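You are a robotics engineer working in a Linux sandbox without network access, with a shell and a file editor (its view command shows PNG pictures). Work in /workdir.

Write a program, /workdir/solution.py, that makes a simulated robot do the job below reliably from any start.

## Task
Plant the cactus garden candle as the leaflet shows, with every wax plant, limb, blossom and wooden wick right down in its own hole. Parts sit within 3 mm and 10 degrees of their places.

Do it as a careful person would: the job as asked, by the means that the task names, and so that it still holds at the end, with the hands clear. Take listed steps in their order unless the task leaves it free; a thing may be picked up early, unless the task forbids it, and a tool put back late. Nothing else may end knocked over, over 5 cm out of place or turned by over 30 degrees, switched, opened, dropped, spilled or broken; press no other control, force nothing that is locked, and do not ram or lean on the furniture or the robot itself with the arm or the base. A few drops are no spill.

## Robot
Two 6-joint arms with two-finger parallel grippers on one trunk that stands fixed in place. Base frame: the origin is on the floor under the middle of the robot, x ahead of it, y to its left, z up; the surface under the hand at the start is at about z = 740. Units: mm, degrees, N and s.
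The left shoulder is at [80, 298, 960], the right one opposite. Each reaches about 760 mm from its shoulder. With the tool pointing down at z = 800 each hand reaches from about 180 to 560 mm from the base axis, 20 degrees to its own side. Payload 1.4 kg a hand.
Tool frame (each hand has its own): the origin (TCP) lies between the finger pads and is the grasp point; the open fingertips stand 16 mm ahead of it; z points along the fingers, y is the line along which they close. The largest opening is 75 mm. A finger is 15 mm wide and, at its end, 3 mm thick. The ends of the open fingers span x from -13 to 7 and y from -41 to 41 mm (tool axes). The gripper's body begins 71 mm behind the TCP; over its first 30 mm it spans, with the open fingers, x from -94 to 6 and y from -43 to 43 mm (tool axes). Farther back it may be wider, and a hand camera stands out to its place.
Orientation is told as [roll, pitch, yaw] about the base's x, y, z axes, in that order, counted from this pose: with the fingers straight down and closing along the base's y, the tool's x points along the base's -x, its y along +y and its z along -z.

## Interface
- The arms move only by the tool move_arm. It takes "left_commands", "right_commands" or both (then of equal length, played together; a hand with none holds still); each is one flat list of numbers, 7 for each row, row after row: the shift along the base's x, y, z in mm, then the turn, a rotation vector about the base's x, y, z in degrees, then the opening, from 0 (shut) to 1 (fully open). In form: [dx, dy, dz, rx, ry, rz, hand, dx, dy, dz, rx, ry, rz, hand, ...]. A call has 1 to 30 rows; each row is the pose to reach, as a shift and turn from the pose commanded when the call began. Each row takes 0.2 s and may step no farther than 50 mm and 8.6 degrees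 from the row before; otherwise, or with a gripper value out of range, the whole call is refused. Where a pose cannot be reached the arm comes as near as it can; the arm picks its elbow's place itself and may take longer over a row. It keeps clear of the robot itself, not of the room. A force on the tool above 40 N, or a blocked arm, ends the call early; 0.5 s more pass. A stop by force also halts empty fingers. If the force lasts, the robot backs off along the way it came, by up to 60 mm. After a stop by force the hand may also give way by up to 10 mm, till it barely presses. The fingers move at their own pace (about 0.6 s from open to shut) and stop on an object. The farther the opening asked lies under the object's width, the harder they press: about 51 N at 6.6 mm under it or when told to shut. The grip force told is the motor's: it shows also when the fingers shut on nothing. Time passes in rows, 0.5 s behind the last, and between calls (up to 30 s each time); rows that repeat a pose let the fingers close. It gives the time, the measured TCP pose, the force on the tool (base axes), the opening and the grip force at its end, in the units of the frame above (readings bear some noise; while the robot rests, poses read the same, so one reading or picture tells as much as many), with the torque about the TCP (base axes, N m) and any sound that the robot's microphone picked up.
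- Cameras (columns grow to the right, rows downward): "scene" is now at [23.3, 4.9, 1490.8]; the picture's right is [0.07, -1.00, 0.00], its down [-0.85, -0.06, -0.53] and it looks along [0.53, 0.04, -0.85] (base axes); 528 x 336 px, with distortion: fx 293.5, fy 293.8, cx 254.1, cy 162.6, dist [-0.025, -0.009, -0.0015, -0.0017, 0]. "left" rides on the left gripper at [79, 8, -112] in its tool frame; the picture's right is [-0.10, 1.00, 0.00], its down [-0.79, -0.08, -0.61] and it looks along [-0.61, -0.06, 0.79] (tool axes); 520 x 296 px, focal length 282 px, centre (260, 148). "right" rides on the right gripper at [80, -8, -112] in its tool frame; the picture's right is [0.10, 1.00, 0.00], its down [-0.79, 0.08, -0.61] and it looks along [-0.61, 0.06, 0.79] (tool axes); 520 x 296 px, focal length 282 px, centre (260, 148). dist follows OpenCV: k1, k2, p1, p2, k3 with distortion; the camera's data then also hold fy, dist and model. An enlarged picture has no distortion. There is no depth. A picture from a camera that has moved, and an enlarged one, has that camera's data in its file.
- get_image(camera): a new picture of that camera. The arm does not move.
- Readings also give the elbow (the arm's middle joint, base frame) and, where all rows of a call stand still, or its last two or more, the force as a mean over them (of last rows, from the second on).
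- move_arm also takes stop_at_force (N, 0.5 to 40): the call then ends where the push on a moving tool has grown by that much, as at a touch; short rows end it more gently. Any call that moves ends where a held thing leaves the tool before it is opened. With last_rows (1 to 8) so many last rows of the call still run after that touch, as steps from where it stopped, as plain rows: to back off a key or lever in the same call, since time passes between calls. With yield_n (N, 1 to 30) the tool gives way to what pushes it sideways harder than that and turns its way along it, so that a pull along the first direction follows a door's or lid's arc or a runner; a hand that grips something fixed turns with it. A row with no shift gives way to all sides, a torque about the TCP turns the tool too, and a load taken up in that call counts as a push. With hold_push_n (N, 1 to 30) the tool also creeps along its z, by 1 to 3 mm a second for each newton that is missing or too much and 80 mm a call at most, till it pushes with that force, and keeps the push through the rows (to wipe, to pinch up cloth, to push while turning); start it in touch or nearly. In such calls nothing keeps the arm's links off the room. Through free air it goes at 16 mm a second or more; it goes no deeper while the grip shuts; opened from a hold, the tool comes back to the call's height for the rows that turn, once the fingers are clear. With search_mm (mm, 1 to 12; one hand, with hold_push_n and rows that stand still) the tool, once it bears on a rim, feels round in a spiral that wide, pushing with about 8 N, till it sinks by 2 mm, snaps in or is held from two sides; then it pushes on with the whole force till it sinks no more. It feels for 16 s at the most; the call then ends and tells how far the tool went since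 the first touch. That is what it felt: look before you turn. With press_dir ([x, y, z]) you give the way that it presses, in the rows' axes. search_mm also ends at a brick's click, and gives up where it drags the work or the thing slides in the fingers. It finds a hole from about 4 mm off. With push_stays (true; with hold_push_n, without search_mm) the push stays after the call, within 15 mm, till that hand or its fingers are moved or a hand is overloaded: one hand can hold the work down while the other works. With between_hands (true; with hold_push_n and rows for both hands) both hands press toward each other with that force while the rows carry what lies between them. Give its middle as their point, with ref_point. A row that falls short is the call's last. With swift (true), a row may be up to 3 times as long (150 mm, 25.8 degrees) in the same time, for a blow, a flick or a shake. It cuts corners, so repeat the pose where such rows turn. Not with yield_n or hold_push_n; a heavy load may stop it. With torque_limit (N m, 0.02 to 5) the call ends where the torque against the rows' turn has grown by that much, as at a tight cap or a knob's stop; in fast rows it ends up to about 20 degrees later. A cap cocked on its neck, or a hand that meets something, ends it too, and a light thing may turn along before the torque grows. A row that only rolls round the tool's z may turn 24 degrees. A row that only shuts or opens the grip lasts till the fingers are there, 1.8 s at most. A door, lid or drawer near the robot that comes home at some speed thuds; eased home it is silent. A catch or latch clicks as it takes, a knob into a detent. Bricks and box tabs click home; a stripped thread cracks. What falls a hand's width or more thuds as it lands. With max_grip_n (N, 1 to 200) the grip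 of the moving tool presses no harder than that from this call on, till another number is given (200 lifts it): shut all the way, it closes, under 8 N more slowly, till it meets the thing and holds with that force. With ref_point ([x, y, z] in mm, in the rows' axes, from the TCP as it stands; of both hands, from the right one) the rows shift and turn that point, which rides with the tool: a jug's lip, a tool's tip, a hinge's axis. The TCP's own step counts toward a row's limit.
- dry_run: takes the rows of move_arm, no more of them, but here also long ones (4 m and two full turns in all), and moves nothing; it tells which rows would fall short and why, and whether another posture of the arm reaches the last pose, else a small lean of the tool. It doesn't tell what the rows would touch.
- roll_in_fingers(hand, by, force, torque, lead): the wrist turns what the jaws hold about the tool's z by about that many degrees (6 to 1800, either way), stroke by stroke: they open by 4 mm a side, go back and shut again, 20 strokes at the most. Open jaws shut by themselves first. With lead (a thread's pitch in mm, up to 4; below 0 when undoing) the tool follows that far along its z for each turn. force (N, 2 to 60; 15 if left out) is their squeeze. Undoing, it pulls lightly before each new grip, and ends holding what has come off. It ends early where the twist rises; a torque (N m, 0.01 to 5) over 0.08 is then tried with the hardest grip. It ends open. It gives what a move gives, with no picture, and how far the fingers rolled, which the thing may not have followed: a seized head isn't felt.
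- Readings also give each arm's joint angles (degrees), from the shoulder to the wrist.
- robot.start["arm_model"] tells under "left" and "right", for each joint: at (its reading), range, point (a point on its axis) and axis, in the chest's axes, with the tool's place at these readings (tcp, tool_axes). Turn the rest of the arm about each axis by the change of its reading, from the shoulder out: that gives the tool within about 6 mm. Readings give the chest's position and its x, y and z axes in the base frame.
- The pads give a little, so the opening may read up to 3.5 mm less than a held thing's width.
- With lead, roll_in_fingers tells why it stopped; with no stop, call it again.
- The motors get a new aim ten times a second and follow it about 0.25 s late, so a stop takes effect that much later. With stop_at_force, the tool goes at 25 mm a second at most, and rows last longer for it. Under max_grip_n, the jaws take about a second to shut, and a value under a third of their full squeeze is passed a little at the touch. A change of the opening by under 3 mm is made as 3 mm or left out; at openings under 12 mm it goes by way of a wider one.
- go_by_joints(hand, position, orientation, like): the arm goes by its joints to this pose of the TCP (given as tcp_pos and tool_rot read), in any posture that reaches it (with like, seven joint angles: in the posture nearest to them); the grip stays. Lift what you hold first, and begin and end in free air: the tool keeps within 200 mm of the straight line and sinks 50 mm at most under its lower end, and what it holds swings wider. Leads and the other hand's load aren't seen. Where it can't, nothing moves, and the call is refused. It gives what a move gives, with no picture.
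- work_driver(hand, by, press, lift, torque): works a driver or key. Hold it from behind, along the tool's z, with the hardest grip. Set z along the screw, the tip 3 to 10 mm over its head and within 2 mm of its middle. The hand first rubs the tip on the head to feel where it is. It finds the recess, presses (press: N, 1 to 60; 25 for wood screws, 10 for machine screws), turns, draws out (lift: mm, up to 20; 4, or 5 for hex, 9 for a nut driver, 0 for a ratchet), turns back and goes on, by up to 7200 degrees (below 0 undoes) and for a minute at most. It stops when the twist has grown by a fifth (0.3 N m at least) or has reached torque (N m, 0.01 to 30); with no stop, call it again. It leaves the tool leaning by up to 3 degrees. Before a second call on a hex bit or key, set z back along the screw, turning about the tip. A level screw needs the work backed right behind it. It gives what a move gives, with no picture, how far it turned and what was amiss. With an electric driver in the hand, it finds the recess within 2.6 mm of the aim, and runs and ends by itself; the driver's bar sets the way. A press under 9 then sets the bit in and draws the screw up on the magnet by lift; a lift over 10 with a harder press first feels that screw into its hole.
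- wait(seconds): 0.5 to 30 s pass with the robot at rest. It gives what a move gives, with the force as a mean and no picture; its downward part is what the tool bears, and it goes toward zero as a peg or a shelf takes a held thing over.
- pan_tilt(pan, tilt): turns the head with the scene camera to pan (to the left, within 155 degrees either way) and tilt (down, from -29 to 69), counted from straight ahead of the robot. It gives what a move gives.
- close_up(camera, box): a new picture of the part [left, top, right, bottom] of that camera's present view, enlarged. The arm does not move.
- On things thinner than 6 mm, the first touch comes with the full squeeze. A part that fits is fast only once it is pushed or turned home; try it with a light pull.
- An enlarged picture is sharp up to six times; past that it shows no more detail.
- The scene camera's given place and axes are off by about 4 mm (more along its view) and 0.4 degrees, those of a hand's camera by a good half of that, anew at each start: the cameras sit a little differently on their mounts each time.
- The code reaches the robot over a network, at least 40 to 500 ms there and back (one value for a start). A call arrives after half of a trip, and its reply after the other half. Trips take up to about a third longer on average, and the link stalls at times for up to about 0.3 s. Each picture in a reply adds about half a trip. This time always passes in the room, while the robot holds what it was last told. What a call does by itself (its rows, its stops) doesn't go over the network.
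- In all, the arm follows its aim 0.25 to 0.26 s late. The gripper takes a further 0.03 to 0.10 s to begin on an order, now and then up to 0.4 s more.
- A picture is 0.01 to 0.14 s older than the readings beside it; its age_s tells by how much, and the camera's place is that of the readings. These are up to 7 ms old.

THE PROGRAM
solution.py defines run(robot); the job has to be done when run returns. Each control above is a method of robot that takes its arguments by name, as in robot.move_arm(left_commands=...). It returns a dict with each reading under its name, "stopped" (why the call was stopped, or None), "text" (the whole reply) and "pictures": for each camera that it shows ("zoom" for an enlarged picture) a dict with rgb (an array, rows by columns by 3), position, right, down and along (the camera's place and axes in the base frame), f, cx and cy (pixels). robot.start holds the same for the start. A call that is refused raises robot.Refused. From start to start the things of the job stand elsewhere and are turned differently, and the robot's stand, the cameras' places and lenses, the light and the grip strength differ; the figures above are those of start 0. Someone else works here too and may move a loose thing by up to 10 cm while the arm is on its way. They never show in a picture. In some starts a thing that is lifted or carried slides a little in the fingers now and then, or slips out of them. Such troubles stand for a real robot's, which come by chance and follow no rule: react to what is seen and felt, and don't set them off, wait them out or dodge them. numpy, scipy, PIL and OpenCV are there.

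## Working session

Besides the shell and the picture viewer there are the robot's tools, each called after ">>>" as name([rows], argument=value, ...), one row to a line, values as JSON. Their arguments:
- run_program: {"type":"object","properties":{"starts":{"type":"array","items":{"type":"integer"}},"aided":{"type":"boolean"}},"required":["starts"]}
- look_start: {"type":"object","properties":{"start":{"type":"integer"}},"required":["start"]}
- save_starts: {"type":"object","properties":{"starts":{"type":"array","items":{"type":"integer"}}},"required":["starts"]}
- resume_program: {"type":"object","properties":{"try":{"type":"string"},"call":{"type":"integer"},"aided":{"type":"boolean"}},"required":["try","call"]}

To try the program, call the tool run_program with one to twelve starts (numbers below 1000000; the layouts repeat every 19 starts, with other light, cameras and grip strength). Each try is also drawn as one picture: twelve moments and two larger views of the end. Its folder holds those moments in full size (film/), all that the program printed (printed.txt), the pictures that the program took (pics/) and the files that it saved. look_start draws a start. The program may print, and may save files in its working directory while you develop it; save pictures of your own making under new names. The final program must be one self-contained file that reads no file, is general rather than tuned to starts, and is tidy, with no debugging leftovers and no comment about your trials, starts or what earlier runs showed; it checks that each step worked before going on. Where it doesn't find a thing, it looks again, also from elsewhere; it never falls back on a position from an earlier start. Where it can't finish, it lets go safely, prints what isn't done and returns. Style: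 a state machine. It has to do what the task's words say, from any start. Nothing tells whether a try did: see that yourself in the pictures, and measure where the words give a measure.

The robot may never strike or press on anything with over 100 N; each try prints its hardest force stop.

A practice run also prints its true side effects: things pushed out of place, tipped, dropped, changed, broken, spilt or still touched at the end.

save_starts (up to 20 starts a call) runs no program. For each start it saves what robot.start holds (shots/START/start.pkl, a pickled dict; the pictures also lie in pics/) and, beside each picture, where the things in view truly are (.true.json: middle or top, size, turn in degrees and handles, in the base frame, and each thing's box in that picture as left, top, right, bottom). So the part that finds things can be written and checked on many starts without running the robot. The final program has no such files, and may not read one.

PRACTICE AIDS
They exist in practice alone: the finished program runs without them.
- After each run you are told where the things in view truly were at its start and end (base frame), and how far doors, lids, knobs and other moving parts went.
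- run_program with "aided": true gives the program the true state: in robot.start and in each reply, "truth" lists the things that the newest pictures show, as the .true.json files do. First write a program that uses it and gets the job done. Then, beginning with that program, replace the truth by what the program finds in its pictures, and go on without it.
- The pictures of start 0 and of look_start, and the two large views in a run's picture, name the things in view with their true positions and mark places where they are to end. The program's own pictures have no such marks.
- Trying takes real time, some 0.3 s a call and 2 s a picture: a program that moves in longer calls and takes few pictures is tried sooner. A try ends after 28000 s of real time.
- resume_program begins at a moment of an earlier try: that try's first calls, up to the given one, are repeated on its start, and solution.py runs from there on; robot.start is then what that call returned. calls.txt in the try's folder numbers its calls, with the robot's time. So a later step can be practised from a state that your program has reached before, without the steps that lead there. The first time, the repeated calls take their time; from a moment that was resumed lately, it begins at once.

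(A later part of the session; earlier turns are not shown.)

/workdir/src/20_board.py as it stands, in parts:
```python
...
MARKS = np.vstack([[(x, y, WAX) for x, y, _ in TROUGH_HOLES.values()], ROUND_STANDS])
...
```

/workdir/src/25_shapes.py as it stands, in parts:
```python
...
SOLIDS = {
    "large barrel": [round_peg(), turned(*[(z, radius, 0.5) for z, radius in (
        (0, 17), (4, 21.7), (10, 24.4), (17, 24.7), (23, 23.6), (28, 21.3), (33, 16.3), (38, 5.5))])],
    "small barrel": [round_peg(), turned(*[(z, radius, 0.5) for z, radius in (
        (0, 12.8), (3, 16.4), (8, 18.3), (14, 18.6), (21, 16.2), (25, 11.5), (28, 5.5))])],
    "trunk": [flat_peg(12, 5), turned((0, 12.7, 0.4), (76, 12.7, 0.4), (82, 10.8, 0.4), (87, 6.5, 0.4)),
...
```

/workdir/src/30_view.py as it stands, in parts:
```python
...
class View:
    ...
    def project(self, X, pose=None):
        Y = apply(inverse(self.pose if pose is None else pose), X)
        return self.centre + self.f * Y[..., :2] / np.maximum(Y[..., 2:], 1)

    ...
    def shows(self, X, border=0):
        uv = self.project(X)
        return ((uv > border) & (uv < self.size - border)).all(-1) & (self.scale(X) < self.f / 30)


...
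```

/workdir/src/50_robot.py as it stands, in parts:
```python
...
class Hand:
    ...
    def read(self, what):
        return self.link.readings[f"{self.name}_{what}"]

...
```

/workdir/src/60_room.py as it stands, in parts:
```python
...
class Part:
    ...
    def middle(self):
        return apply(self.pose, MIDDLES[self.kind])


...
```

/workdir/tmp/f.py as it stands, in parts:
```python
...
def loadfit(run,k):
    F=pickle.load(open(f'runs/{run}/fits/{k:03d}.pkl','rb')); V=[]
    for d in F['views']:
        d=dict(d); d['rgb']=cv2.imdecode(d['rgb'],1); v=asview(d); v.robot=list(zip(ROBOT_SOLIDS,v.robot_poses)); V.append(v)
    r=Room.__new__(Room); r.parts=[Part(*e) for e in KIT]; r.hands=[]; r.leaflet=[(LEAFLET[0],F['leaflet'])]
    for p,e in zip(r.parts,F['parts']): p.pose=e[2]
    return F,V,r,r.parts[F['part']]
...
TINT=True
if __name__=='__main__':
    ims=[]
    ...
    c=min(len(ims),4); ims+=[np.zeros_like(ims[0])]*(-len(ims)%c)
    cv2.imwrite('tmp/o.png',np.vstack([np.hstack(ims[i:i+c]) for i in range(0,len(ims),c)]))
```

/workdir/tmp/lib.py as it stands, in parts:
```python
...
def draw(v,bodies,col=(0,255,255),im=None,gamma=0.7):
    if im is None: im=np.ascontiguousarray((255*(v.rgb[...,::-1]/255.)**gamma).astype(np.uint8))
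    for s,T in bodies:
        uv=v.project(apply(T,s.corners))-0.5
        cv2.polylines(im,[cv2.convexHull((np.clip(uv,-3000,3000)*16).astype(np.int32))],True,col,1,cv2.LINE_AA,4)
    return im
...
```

```bash
cd /workdir; cut -c1-190 runs/029_start9/trace.txt | grep -v "creep \[" | grep -v "^take_stock\|^choose\|^plan_on\|^check_hold\|^insert\|^release\|^recover" | sed -n 18,150p | sed 's/ spill 0.00//; s/ clash 0.00//; s/ F \[.*//'
```

```text
    press 1.5 0 part at [ 1.3  0.8 10.3]
    press 2.5 3 part at [0.1 1.1 0.6]
    press 0.5 0 part at [0.2 1.4 1.1]
   refit#8 brown wick True agree 0.15 moved [ 0.  -0.   0.1] [ 0.  -0.6  0. ] l(0.4)[0. 0.] r(0.4)[ 0. -0.]
   refit#9 brown wick True agree 0.90 moved [ 0.6  0.  -0.6] [ 0.3 -0.5  0.4] l(0.4)[-0.2 -0.1] r(0.4)[-0.1  0.2]
pick @631 t1001 cpu7 teal small barrel left cost 0.5 lean 30 w 37 at [ 77. 283. 757.] tilt 0
   refit#10 teal small barrel True agree 0.57 moved [ 0.3 -0.3  0.5] [ 0.1 -1.6 -0.7] l(0.4)[-0.1  0. ] s(1.0)[-0.2 -0.5]
    closed left 34.4 16.3
   refit#11 teal small barrel True agree 0.39 moved [-0.3 -0.  -1. ] [ 2.3 -1.9 -0.5] l(2.0)[ 1.  -0.3] s(1.0)[0.4 0. ]
line_up @644 t1025 cpu7 cost 0.1 lean 27 to [-32.  20. 783.]
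   refit#12 teal small barrel True agree 0.36 moved [-0.8  0.4 -0.6] [3.6 2.6 1.9] l(0.4)[-0.   0.4] r(0.5)[-0.1  0.4] s(1.0)[ 0.  -0.3] r(0.5)[ 0.2 -1. ]
    press 1.5 0 part at [0.7 1.9 0.9]
    press 0.5 0 part at [0.4 1.3 0.3]
   refit#13 teal small barrel True agree 0.30 moved [ 0.8 -0.6 -0.1] [-1.2 -0.9  0.6] l(0.4)[0.  0.1] r(0.5)[-0.1 -0.2]
   refit#14 teal small barrel True agree 0.52 moved [ 0.1 -0.5  0.2] [-1.5  1.1  0.2] l(0.4)[-0.  -0.1] r(0.5)[ 0. -0.] s(1.0)[ 0.1 -0.9]
pick @678 t1079 cpu10 purple leafy rosette right cost 1.7 lean 30 w 31 at [-109. -245.  757.] tilt 0
   refit#15 purple leafy rosette True agree 0.81 moved [0.6 1.2 0.7] [-0.4  0.9  1.4] r(0.4)[0.1 0.2]
    closed right 27.7 16.2
   refit#16 purple leafy rosette True agree 0.47 moved [-1.1  0.1  1.9] [-0.4 -0.7  1.3] r(0.4)[0.1 0. ]
line_up @689 t1100 cpu10 cost 2.9 lean 30 to [-34. 112. 783.]
   refit#17 purple leafy rosette True agree 0.21 moved [-0.5 -0.2 -0.8] [ 0.9 -0.5  0.7] l(0.5)[0.  0.1] r(2.0)[-0.2  1.1] l(0.4)[ 0.  -0.1]
    press 1.5 0 part at [0.2 0.5 1.1]
    press 0.5 0 part at [0.5 0.2 1.6]
   refit#18 purple leafy rosette True agree 0.13 moved [-0.4  0.3 -0. ] [ 0.4 -0.9  0.5] l(0.4)[0. 0.] r(0.4)[ 0.1 -0. ]
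   refit#19 purple leafy rosette True agree 0.69 clash 0.01 moved [-0.2  0.5  1.1] [ 0.5  2.6 -1.1] l(0.4)[0.1 0.3] r(0.4)[ 0.  -0.2]
pick @726 t1158 cpu12 green plump rosette right cost 1.7 lean 23 w 31 at [-212.   30.  757.] tilt 0
   refit#20 green plump rosette True agree 0.84 spill 0.02 moved [ 0.  -0.3  0.1] [-0.6  0.6 -1.2] r(2.0)[-0.4  0.5]
    closed right 27.4 17.0
   refit#21 green plump rosette True agree 0.39 moved [-0.6 -0.3  0.2] [ 0.6  0.3 -1.7] r(2.0)[ 0.1 -0. ]
line_up @738 t1181 cpu12 cost 1.4 lean 23 to [-34.  68. 783.]
   refit#22 green plump rosette True agree 0.19 moved [-0.3 -0.3 -0.1] [-0.4  0.2  1.5] l(0.5)[-0.  0.] r(2.0)[-0.8 -0.1] s(1.0)[0.1 0.1] l(2.0)[ 1.4 -0.3]
    press 1.5 0 part at [-0.3 -0.4  0.5]
    press 0.5 0 part at [-0.6  0.2  0.7]
   refit#23 green plump rosette False agree 0.07 moved [-0.3 -1.5  0.7] [-1.8  1.1  0.2] l(2.0)[-0.4 -0.3] r(2.0)[1.3 0.5] s(1.0)[ 0.4 -0.2]
   TROUBLE it has not gone into its hole
   refit#24 green plump rosette True agree 0.15 moved [-1.1 -0.9  0.7] [1.8 1.4 2. ] l(2.0)[ 0.2 -0.6] r(2.0)[0.3 1. ] s(1.0)[0.3 0.1]
line_up @768 t1219 cpu14 cost 3.6 lean 23 to [-34.  68. 783.]
   refit#25 green plump rosette False agree 0.10 moved [ 0.4 -0.5 -0.5] [-0.1  0.5  2. ] l(2.0)[ 0.5 -0. ] r(2.0)[0.6 0.3] s(1.0)[ 0.3 -0.2] l(2.0)[-0.5 -1.1]
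   TROUBLE it is not seen over its hole
   refit#26 green plump rosette True agree 0.27 moved [ 0.4  0.6 -0.8] [-0.2 -0.1  1.9] l(2.0)[ 0.  -1.9] r(0.4)[0.1 0. ] s(1.0)[ 0.3 -0.3]
line_up @785 t1238 cpu14 cost 2.9 lean 23 to [-34.  68. 783.]
   refit#27 green plump rosette True agree 0.19 moved [-0.  -0.8  0.2] [-0.7  0.5  5.3] l(2.0)[0.1 0.2] r(2.0)[ 0.3 -0.2] s(1.0)[ 0.3 -0.2] l(2.0)[ 1.5 -0.9]
    press 1.5 0 part at [-0.1  0.2  7.6]
    press 2.5 3 part at [-1.4  0.2  1.3]
    press 0.5 0 part at [-0.1 -1.2  1.6]
   refit#28 green plump rosette False agree 0.09 moved [ 0.7  0.2 -0.1] [-0.4 -0.8  0.3] l(2.0)[ 0.1 -0.9] r(2.0)[0.7 0.7] s(1.0)[ 0.2 -0.2]
   TROUBLE it has not gone into its hole
   refit#29 green plump rosette True agree 0.13 moved [-0.6  0.1  0.3] [ 0.6 -0.2  0.3] l(2.0)[ 0.3 -0.5] r(2.0)[-0.   1.2] s(1.0)[0.2 0.2]
line_up @814 t1282 cpu16 cost 3.6 lean 23 to [-34.  68. 783.]
   refit#30 green plump rosette True agree 0.16 moved [ 0.7  0.1 -0.6] [-0.9 -1.3  2.2] l(2.0)[ 1.3 -1.5] r(2.0)[ 0.3 -0.2] s(1.0)[ 0.3 -0.2] l(2.0)[-0.7  0.1]
    press 1.5 0 part at [-0.1  0.4  1.3]
    press 0.5 0 part at [-0.6  0.   1.5]
   refit#31 green plump rosette True agree 0.20 moved [-0.8 -1.4  0.5] [-2.3  1.8  2.4] l(2.0)[0. 0.] r(2.0)[-0.1  0.2] s(1.0)[0.1 0.1]
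   refit#32 green plump rosette True agree 0.57 moved [-0.1  0.2  0.5] [-0.2 -2.  -1.3] l(2.0)[-0.9  0.1] r(2.0)[0.7 1. ] s(1.0)[ 0.2 -0.1]
pick @855 t1346 cpu19 red rose right cost 0.8 lean 15 w 31 at [-198.  168.  757.] tilt 0
   refit#33 red rose True agree 0.65 moved [0.2 0.4 0.5] [-0.8 -0.1 -0.5] r(0.4)[0.1 0.1] s(1.0)[ 0.4 -0.4]
    closed right 27.9 16.6
   refit#34 red rose True agree 0.45 moved [-0.8 -0.3 -0.2] [-1.5  1.   0.7] r(0.4)[0.1 0. ] s(1.0)[ 0.3 -0. ]
line_up @869 t1372 cpu19 cost 0.7 lean 17 to [-34. -28. 783.]
   refit#35 red rose True agree 0.21 spill 0.01 moved [-0.3 -0.6  1.2] [-0.4 -2.6  1.6] l(0.4)[0.1 0.1] r(0.4)[ 0.1 -0.1] s(1.0)[ 0.7 -0.5] l(2.0)[0.8 0.5]
    press 1.5 0 part at [-0.2  0.2  0.6]
    press 0.5 0 part at [-0.3  0.5  0.8]
   refit#36 red rose False agree 0.10 spill 0.01 moved [-0.5 -1.   0.9] [-2.7  1.9  0.8] l(2.0)[0. 0.] r(0.4)[ 0.1 -0.1] s(1.0)[ 0.9 -1. ]
   TROUBLE it has not gone into its hole
   refit#37 red rose True agree 0.21 spill 0.01 moved [-0.3 -0.7  1.3] [-1.7 -0.7  3.9] l(2.0)[ 0.7 -1. ] r(0.4)[ 0.2 -0.1] s(1.0)[ 1.4 -1.3]
line_up @900 t1416 cpu20 cost 3.9 lean 16 to [-34. -28. 783.]
   refit#38 red rose True agree 0.16 moved [ 0.3 -0.9  0.1] [-1.4  3.   1.4] l(2.0)[-0.6  0.2] r(2.0)[0.5 0.3] l(2.0)[ 0.8 -0.5]
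    press 1.5 0 part at [ 0.1 -0.4  0.7]
    press 0.5 0 part at [ 0.1 -0.1  1. ]
   refit#39 red rose True agree 0.19 moved [-0.6 -0.  -0.1] [-2.7 -0.   0.3] l(2.0)[ 0.1 -0.1] r(2.0)[0.4 0.2]
   refit#40 red rose True agree 0.69 moved [0.4 1.1 0.1] [ 6.1  2.  -0.3] l(2.0)[-0.4  0.9] r(2.0)[-0.4 -0.8] s(1.0)[-0.3 -0. ]
pick @934 t1468 cpu23 blue plump rosette right cost 1.7 lean 15 w 31 at [-174.   84.  757.] tilt 0
   refit#41 blue plump rosette True agree 0.61 spill 0.01 moved [0.3 0.3 0. ] [ 0.8 -1.   0.3] r(2.0)[-1.   0.4] s(1.0)[-0.2  0.1]
    closed right 27.6 16.3
   refit#42 blue plump rosette True agree 0.47 spill 0.02 moved [-0.2 -0.9  0.9] [-1.3 -1.7  0.9] r(2.0)[0.6 0.1] s(1.0)[ 0.1 -0.1]
line_up @947 t1492 cpu23 cost 3.6 lean 14 to [-34. -71. 783.]
   refit#43 blue plump rosette True agree 0.25 spill 0.01 moved [-0.7 -1.4  2.3] [-0.8 -2.   0.3] l(0.4)[0.2 0.1] r(0.4)[ 0.1 -0.3] s(1.0)[ 0.4 -0.5] l(2.0)[-0.8  0.4]
    press 1.5 0 part at [0.3 0.1 3.3]
    press 2.5 3 part at [ 0.5 -0.   2.9]
    press 4 4.5 part at [0.2 0.1 2.8]
    press 5 6 part at [-0.2  0.3  2.5]
    press 0.5 0 part at [ 0.4 -0.3  3.5]
   refit#44 blue plump rosette True agree 0.16 moved [-0.3 -0.4  0.6] [ 0.7  1.2 -0.3] l(2.0)[0.1 0.6] r(2.0)[-0.2 -0.3]
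   refit#45 blue plump rosette True agree 0.63 moved [0.2 0.4 0.2] [ 0.4  0.3 -0.4] l(2.0)[0.9 1.4] r(0.4)[-0.1 -0.1] s(1.0)[-0.5 -0.1]
pick @987 t1567 cpu26 white pale rosette right cost 1.4 lean 0 w 31 at [-112. -188.  757.] tilt 0
   refit#46 white pale rosette False agree 0.00 clash 0.36 moved [13.7 -5.2  2.4] [0.5 5.7 1.1] r(0.4)[-0.5  0.6] s(1.0)[ 1.  -2.8]
pick @1146 t1787 cpu52 white pale rosette right cost 8.0 lean 16 w 31 at [-107. -131.  766.] tilt 171
   refit#47 white pale rosette True agree 0.31 clash 0.05 moved [-0.6 -0.1 -0.2] [-2.2 -3.4  3.6] r(2.0)[-0.2 -1. ] s(1.0)[0.  0.2]
    closed right 27.4 16.3
   refit#48 white pale rosette True agree 0.35 moved [-0.2  0.6  2.1] [2.4 0.3 0. ] r(2.0)[0.2 1. ]
hand_over @1160 t1823 cpu54 cost 7.0 w 31
   refit#49 white pale rosette True agree 0.21 spill 0.01 moved [ 0.4 -0.6  0.4] [-0.4 -0.2  1.5] l(2.0)[ 0.5 -0.5] r(0.4)[0.  0.1] s(1.0)[-0.5  0.3]
    closed left 27.7 16.6
   refit#50 white pale rosette True agree 0.19 spill 0.01 moved [2.5 3.7 0.8] [-8.2  2.2  3.1] l(2.0)[ 1.1 -1.8] r(2.0)[-2.5  3.1] s(1.0)[-1.3 -0.3]
line_up @1182 t1856 cpu55 cost 5.1 lean 47 to [-150. -200.  763.]
   refit#51 white pale rosette True agree 0.30 clash 0.01 spill 0.01 moved [-0.4 -2.7  0.9] [ 4.1 -2.2  1.4] l(2.0)[2.  5.5] r(2.0)[ 0.4 -2.5] r(0.4)[-0.1 -0.1]
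    press 1.5 0 part at [-0.8 -3.6  5.9]
    press 2.5 3 part at [-0.1 -2.9  5.4]
    press 4 4.5 part at [-1.8 -2.6  2.5]
    press 5 6 part at [-2.7 -2.7  1.5]
    press 0.5 0 part at [-1.  -2.   2.9]
   refit#52 white pale rosette True agree 0.16 moved [-0.4 -0.7 -2.2] [ 0.8 -1.2 -0. ] l(2.0)[-0.5 -1.7] r(0.4)[-0.  0.]
   refit#53 white pale rosette True agree 0.77 moved [-0.1  0.4  1.5] [2.2 0.2 0.2] l(2.0)[ 0.3 -2.6] r(0.4)[ 0.2 -0.1] s(1.0)[ 0.9 -0.4]
pick @1225 t1946 cpu58 white pale rosette right cost 1.4 lean 0 w 31 at [-150. -200.  763.] tilt 0
   refit#54 white pale rosette True agree 0.82 moved [0.9 0.5 0.9] [ 2.3 -2.8 -0.7] r(0.4)[0.1 0.2] s(1.0)[ 0.8 -0.2]
    closed right 27.9 16.7
   refit#55 white pale rosette True agree 0.46 moved [ 1.7 -0.2  1.5] [-0.9 -4.6 -1.3] r(0.4)[ 0. -0.] s(1.0)[ 0.2 -0.4]
line_up @1238 t1968 cpu59 cost 3.2 lean 8 to [ -34. -114.  783.]
   refit#56 white pale rosette True agree 0.35 spill 0.01 moved [ 0.7  1.7 -0.6] [ 6.   0.3 -0.6] l(2.0)[ 1.9 -2.2] r(2.0)[ 1.2 -0.3] l(2.0)[-0.6  0.5]
    press 1.5 0 part at [ 0.4 -0.2  8.2]
    press 2.5 3 part at [0.8 0.1 7.7]
    press 4 4.5 part at [0.9 1.2 7.5]
    press 5 6 part at [0.2 4.2 1.2]
    press 0.5 0 part at [0.6 2.3 2. ]
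   refit#57 white pale rosette True agree 0.26 moved [0.4 0.  1.3] [ 0.4  0.4 -0.6] l(2.0)[0.3 1.4] r(2.0)[ 0. -1.]
   TROUBLE it has not gone into its hole
   refit#58 white pale rosette True agree 0.23 moved [-0.8  0.2  0.9] [-0.4 -0.3  0.4] l(2.0)[-0.2  0.3] r(2.0)[0.5 0.2]
line_up @1266 t2031 cpu60 cost 6.2 lean 14 to [-150. -200.  763.]
   refit#59 white pale rosette True agree 0.33 spill 0.01 moved [ 1.1 -0.7  0.7] [ 0.3  1.5 -2.1] l(2.0)[-0.3  0.6] r(2.0)[ 0.7 -1.2] s(1.0)[ 0.1 -0.9] l(2.0)[-0.  -1.7]
    press 1.5 0 part at [-0.5 -0.4 10.2]
    press 2.5 3 part at [-0.7  0.2 10. ]
    press 4 4.5 part at [-0.5 -0.1  9.9]
    press 5 6 part at [-0.5 -0.2  9.8]
    press 0.5 0 part at [-1.5 -0.2 11.3]
   refit#60 white pale rosette True agree 0.36 moved [ 0.5 -0.1 -0. ] [ 0.3 -0.8 -1. ] l(2.0)[-0.3 -0.6] r(2.0)[ 0.3 -0.1] s(1.0)[-0.  -0.3]
   TROUBLE it has not gone into its hole
   refit#61 white pale rosette True agree 0.27 moved [-0.4 -0.3  0. ] [ 0.1  0.8 -1.5] l(2.0)[-0.4  0.2] r(0.4)[ 0. -0.] s(1.0)[ 0.3 -0.2]
line_up @1303 t2113 cpu64 cost 6.7 lean 12 to [-150. -200.  763.]
   refit#62 white pale rosette True agree 0.33 moved [ 2.6 -0.2 -0.9] [-0.2 -2.4 -0.6] l(2.0)[-0.4 -0.4] r(2.0)[ 0.4 -1.6] s(1.0)[ 0.1 -0.8] l(2.0)[-0.5 -1.1]
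    press 1.5 0 part at [ 0.2 -0.4  9. ]
    press 2.5 3 part at [0.9 0.4 8.9]
    press 4 4.5 part at [ 1.  -0.1  8.5]
    press 5 6 part at [1.7 0.1 8.4]
```

```bash
cd /workdir; cat > tmp/q.py <<'EOF'
exec(open('tmp/f.py').read().split("if __name__")[0])
ims=[]
for k in (22,56,59):
    F,V,r,p=loadfit('029_start9',k)
    for v,s in zip(V,F['shifts']):
        if not v.hand: continue
        im=draw(v,[]); 
        for m in MARKS:
            if v.shows(m): cv2.circle(im,tuple(v.project(m).astype(int)),2,(0,0,255),-1)
        im=draw(v,[(s_,F['before']) for s_ in SOLIDS[p.kind][:1]],(0,255,255),im)
        im=np.ascontiguousarray(cv2.resize(im[::-1,::-1],(420,240))); e=v.eye-p.middle(); cv2.putText(im,'%d %s slope %.0f d %.0f'%(k,v.hand,np.degrees(np.arcsin(e[2]/np.linalg.norm(e))),np.linalg.norm(e)),(3,14),0,0.5,(0,0,255),1); ims.append(im)
cv2.imwrite('tmp/o.png',np.vstack([np.hstack(ims[i:i+3]) for i in range(0,9,3)]))
EOF
python3 tmp/q.py
```

```text
(no output)
```

View /workdir/tmp/o.png

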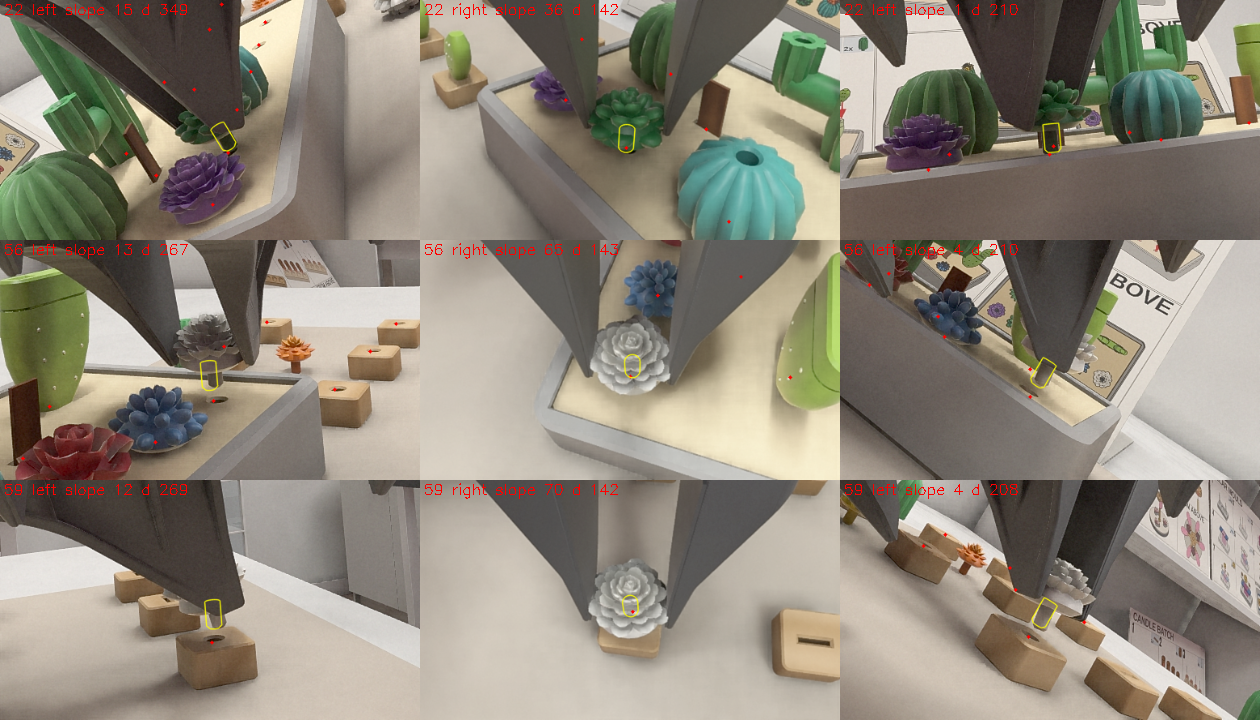

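```bash
cd /workdir && wc -l src/*.py && cat build.sh
```

```text
    12 src/00_head.py
   128 src/10_kin.py
    21 src/20_board.py
   106 src/25_shapes.py
    36 src/26_gripper.py
   142 src/28_terrain.py
   221 src/30_view.py
   333 src/35_fit.py
   365 src/50_robot.py
   312 src/60_room.py
    76 src/65_grasps.py
   187 src/70_plan.py
    41 src/75_goals.py
   224 src/80_job.py
    45 src/dev1.py
    33 src/dev2.py
    51 src/dev3.py
   102 src/dev4.py
     5 src/head.py
   119 src/kin.py
  2559 total
cd /workdir; cat src/[0-9]*.py "$@" > solution.py
```

```bash
cd /workdir && cat src/00_head.py src/10_kin.py src/20_board.py
```

```text
from dataclasses import dataclass
from functools import cache, cached_property

import cv2
import numpy as np
from scipy import ndimage
from scipy.sparse.csgraph import dijkstra
from scipy.spatial import ConvexHull, cKDTree
from scipy.spatial.distance import cdist
from scipy.spatial.transform import Rotation


# ---------------------------------------------------------------- geometry
UP = np.array([0.0, 0, 1])
CROSS = np.vstack([np.eye(3), -np.eye(3)])


def rotation(v):
    return cv2.Rodrigues(np.asarray(v, float))[0]


def rotvec(R):
    return Rotation.from_matrix(R).as_rotvec()


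def axis_turn(axis, degrees):
    """Rotation matrices about axis 0, 1 or 2, one for each of the angles."""
    a = np.radians(np.asarray(degrees, float))
    R = np.zeros(a.shape + (3, 3))
    i, j = (axis + 1) % 3, (axis + 2) % 3
    R[..., axis, axis] = 1
    R[..., i, i] = R[..., j, j] = np.cos(a)
    R[..., j, i] = np.sin(a)
    R[..., i, j] = -np.sin(a)
    return R


def frame(R=np.eye(3), p=(0, 0, 0)):
    R, p = np.asarray(R, float), np.asarray(p, float)
    T = np.zeros(np.broadcast_shapes(R.shape[:-2], p.shape[:-1]) + (4, 4))
    T[..., :3, :3], T[..., :3, 3], T[..., 3, 3] = R, p, 1
    return T


def inverse(T):
    Rt = np.swapaxes(T[..., :3, :3], -1, -2)
    return frame(Rt, -(Rt @ T[..., :3, 3:])[..., 0])


def apply(T, X):
    X = np.asarray(X, float)
    if X.ndim == 1:
        return T[..., :3, :3] @ X + T[..., :3, 3]
    return X @ np.swapaxes(T[..., :3, :3], -1, -2) + T[..., None, :3, 3]


def shifted(T, d):
    T = T.copy()
    T[..., :3, 3] += d
    return T


def twist(x):
    """Frames of small shifts x[..., :3] in mm and turns x[..., 3:] in degrees."""
    if x.ndim == 1:
        return frame(rotation(np.radians(x[3:])), x[:3])
    return frame(Rotation.from_rotvec(x[:, 3:], degrees=True).as_matrix(), x[:, :3])


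def unit(v):
    return v / np.linalg.norm(v, axis=-1, keepdims=True)


def apart(A, B):
    """Distance in mm and angle in degrees between two frames."""
    return (np.linalg.norm(A[:3, 3] - B[:3, 3]),
            np.degrees(np.linalg.norm(rotvec(A[:3, :3].T @ B[:3, :3]))))


def blend(A, B, t):
    R = rotation(t * rotvec(B[:3, :3] @ A[:3, :3].T)) @ A[:3, :3]
    return frame(R, A[:3, 3] + t * (B[:3, 3] - A[:3, 3]))


def tool_turn(heading, lean, roll=0.0):
    """Tool axes with the fingers leaning from straight down toward a heading."""
    return axis_turn(2, heading) @ axis_turn(1, -np.asarray(lean, float)) @ DOWN @ axis_turn(2, roll)


# -------------------------------------------------------------- kinematics
DOWN = np.diag([-1.0, 1.0, -1.0])
SIDE = {"left": 1, "right": -1}
OTHER = {"left": "right", "right": "left"}
UPPER_ARM, FOREARM, FOREARM_BEND, WRIST_LINK = 264.0, 252.24, 13.76, 74.0
WRIST_TO_TCP = np.array([44.03, 0.0, 166.3])
FLANGE = np.array([[0.0, 0, 1], [0, 1, 0], [-1, 0, 0]])
LOW = np.array([-120.0, -88, 17, -88, -88, -118])
HIGH = np.array([120.0, 118, 175, 88, 88, 118])


def links(hand, q):
    """Frames of the upper arm, forearm, wrist and tool for joints (heading, shoulder, elbow, pitch, yaw, roll)."""
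    q = np.asarray(q, float)
    Rz = axis_turn(2, q[..., 0])
    fore = q[..., 1] + q[..., 2] - 90
    Ru, Rf, Rw = (Rz @ axis_turn(1, angle) for angle in (q[..., 1], fore - FOREARM_BEND, fore + q[..., 3]))
    shoulder = np.array([60.0, 300.0 * SIDE[hand], 960.0]) + 20 * Rz[..., 0]
    elbow = shoulder + UPPER_ARM * Ru[..., 2]
    wrist = elbow + FOREARM * Rf[..., 0]
    R = Rw @ axis_turn(2, q[..., 4]) @ axis_turn(0, q[..., 5]) @ FLANGE
    tcp = wrist + WRIST_LINK * Rw[..., 0] + R @ WRIST_TO_TCP
    return frame(Ru, shoulder), frame(Rf, elbow), frame(Rw, wrist), frame(R, tcp)


def forward(hand, q):
    return links(hand, q)[-1]


def backward(hand, T):
    """Joints for tool frames, and the degrees that they keep from their ends."""
    R = T[..., :3, :3]
    c = T[..., :3, 3] - R @ WRIST_TO_TCP - np.array([60.0, 300.0 * SIDE[hand], 960.0])
    heading = np.degrees(np.arctan2(c[..., 1], c[..., 0]))
    M = axis_turn(2, -heading) @ R @ FLANGE.T
    yaw = np.degrees(np.arcsin(np.clip(M[..., 1, 0], -1, 1)))
    pitch = np.arctan2(-M[..., 2, 0], M[..., 0, 0])
    roll = np.degrees(np.arctan2(-M[..., 1, 2], M[..., 1, 1]))
    r = np.hypot(c[..., 0], c[..., 1]) - 20 - WRIST_LINK * np.cos(pitch)
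    z = c[..., 2] + WRIST_LINK * np.sin(pitch)
    cos = (r * r + z * z - UPPER_ARM ** 2 - FOREARM ** 2) / (2 * UPPER_ARM * FOREARM)
    bend = np.arccos(np.clip(cos, -1, 1))
    shoulder = np.degrees(np.arctan2(r, z) - np.arctan2(FOREARM * np.sin(bend), UPPER_ARM + FOREARM * np.cos(bend)))
    elbow = np.degrees(bend) + FOREARM_BEND
    q = np.stack([heading, shoulder, elbow, np.degrees(pitch) - shoulder - elbow + 90, yaw, roll], -1)
    return q, np.minimum(q - LOW, HIGH - q).min(-1) - 100 * np.maximum(cos - 1, 0)


def read_pose(reply, hand):
    R = Rotation.from_euler("xyz", reply[hand + "_tool_rot"], degrees=True).as_matrix()
    return frame(R @ DOWN, reply[hand + "_tcp_pos"])


# --------------------------------------------------------------- the board
# Places are told in the board's frame: x and y from the middle of the trough,
# x toward the leaflet, and z from the floor.
TABLE, BOARD, STAND_TOP, WAX, RIM = 740.0, 749.0, 763.0, 783.0, 785.0
CHAMFER = 0.8
ROUND, WIDE_SLOT, SHORT_SLOT, THIN_SLOT = (5.6, 5.6), (5.0, 12.0), (4.0, 8.0), (2.6, 12.6)
TROUGH_HOLES = {
    "large barrel": (26, 98, ROUND), "trunk": (30, 5, WIDE_SLOT), "large pad": (30, -94, WIDE_SLOT),
    "left wick": (2, 55, THIN_SLOT), "right wick": (2, -48, THIN_SLOT),
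    "purple rosette": (-34, 112, ROUND), "green rosette": (-34, 68, ROUND), "small barrel": (-32, 20, ROUND),
    "red rosette": (-34, -28, ROUND), "blue rosette": (-34, -71, ROUND), "white rosette": (-34, -114, ROUND)}
STANDS = np.array([(x, side * y, STAND_TOP) for x in (40, -55, -150) for y in (200, 275, 350) for side in (1, -1)])
SLOTTED_STANDS = {(40, 275): (WIDE_SLOT, 0), (40, -200): (WIDE_SLOT, 0), (-55, 200): (SHORT_SLOT, -90),
                  (-55, 275): (SHORT_SLOT, -90), (-150, -275): (THIN_SLOT, -90), (-150, -350): (THIN_SLOT, -90)}
ROUND_STANDS = np.array([stand for stand in STANDS if tuple(stand[:2]) not in SLOTTED_STANDS])
MARKS = np.vstack([[(x, y, WAX) for x, y, _ in TROUGH_HOLES.values()], ROUND_STANDS])
MARK_SIZES = np.array([size for _, _, size in TROUGH_HOLES.values()] + [ROUND] * len(ROUND_STANDS))
HOLES = ([((x, y, WAX), size, -90) for x, y, size in TROUGH_HOLES.values()]
         + [(stand, *SLOTTED_STANDS.get(tuple(stand[:2]), (ROUND, 0))) for stand in STANDS])
```

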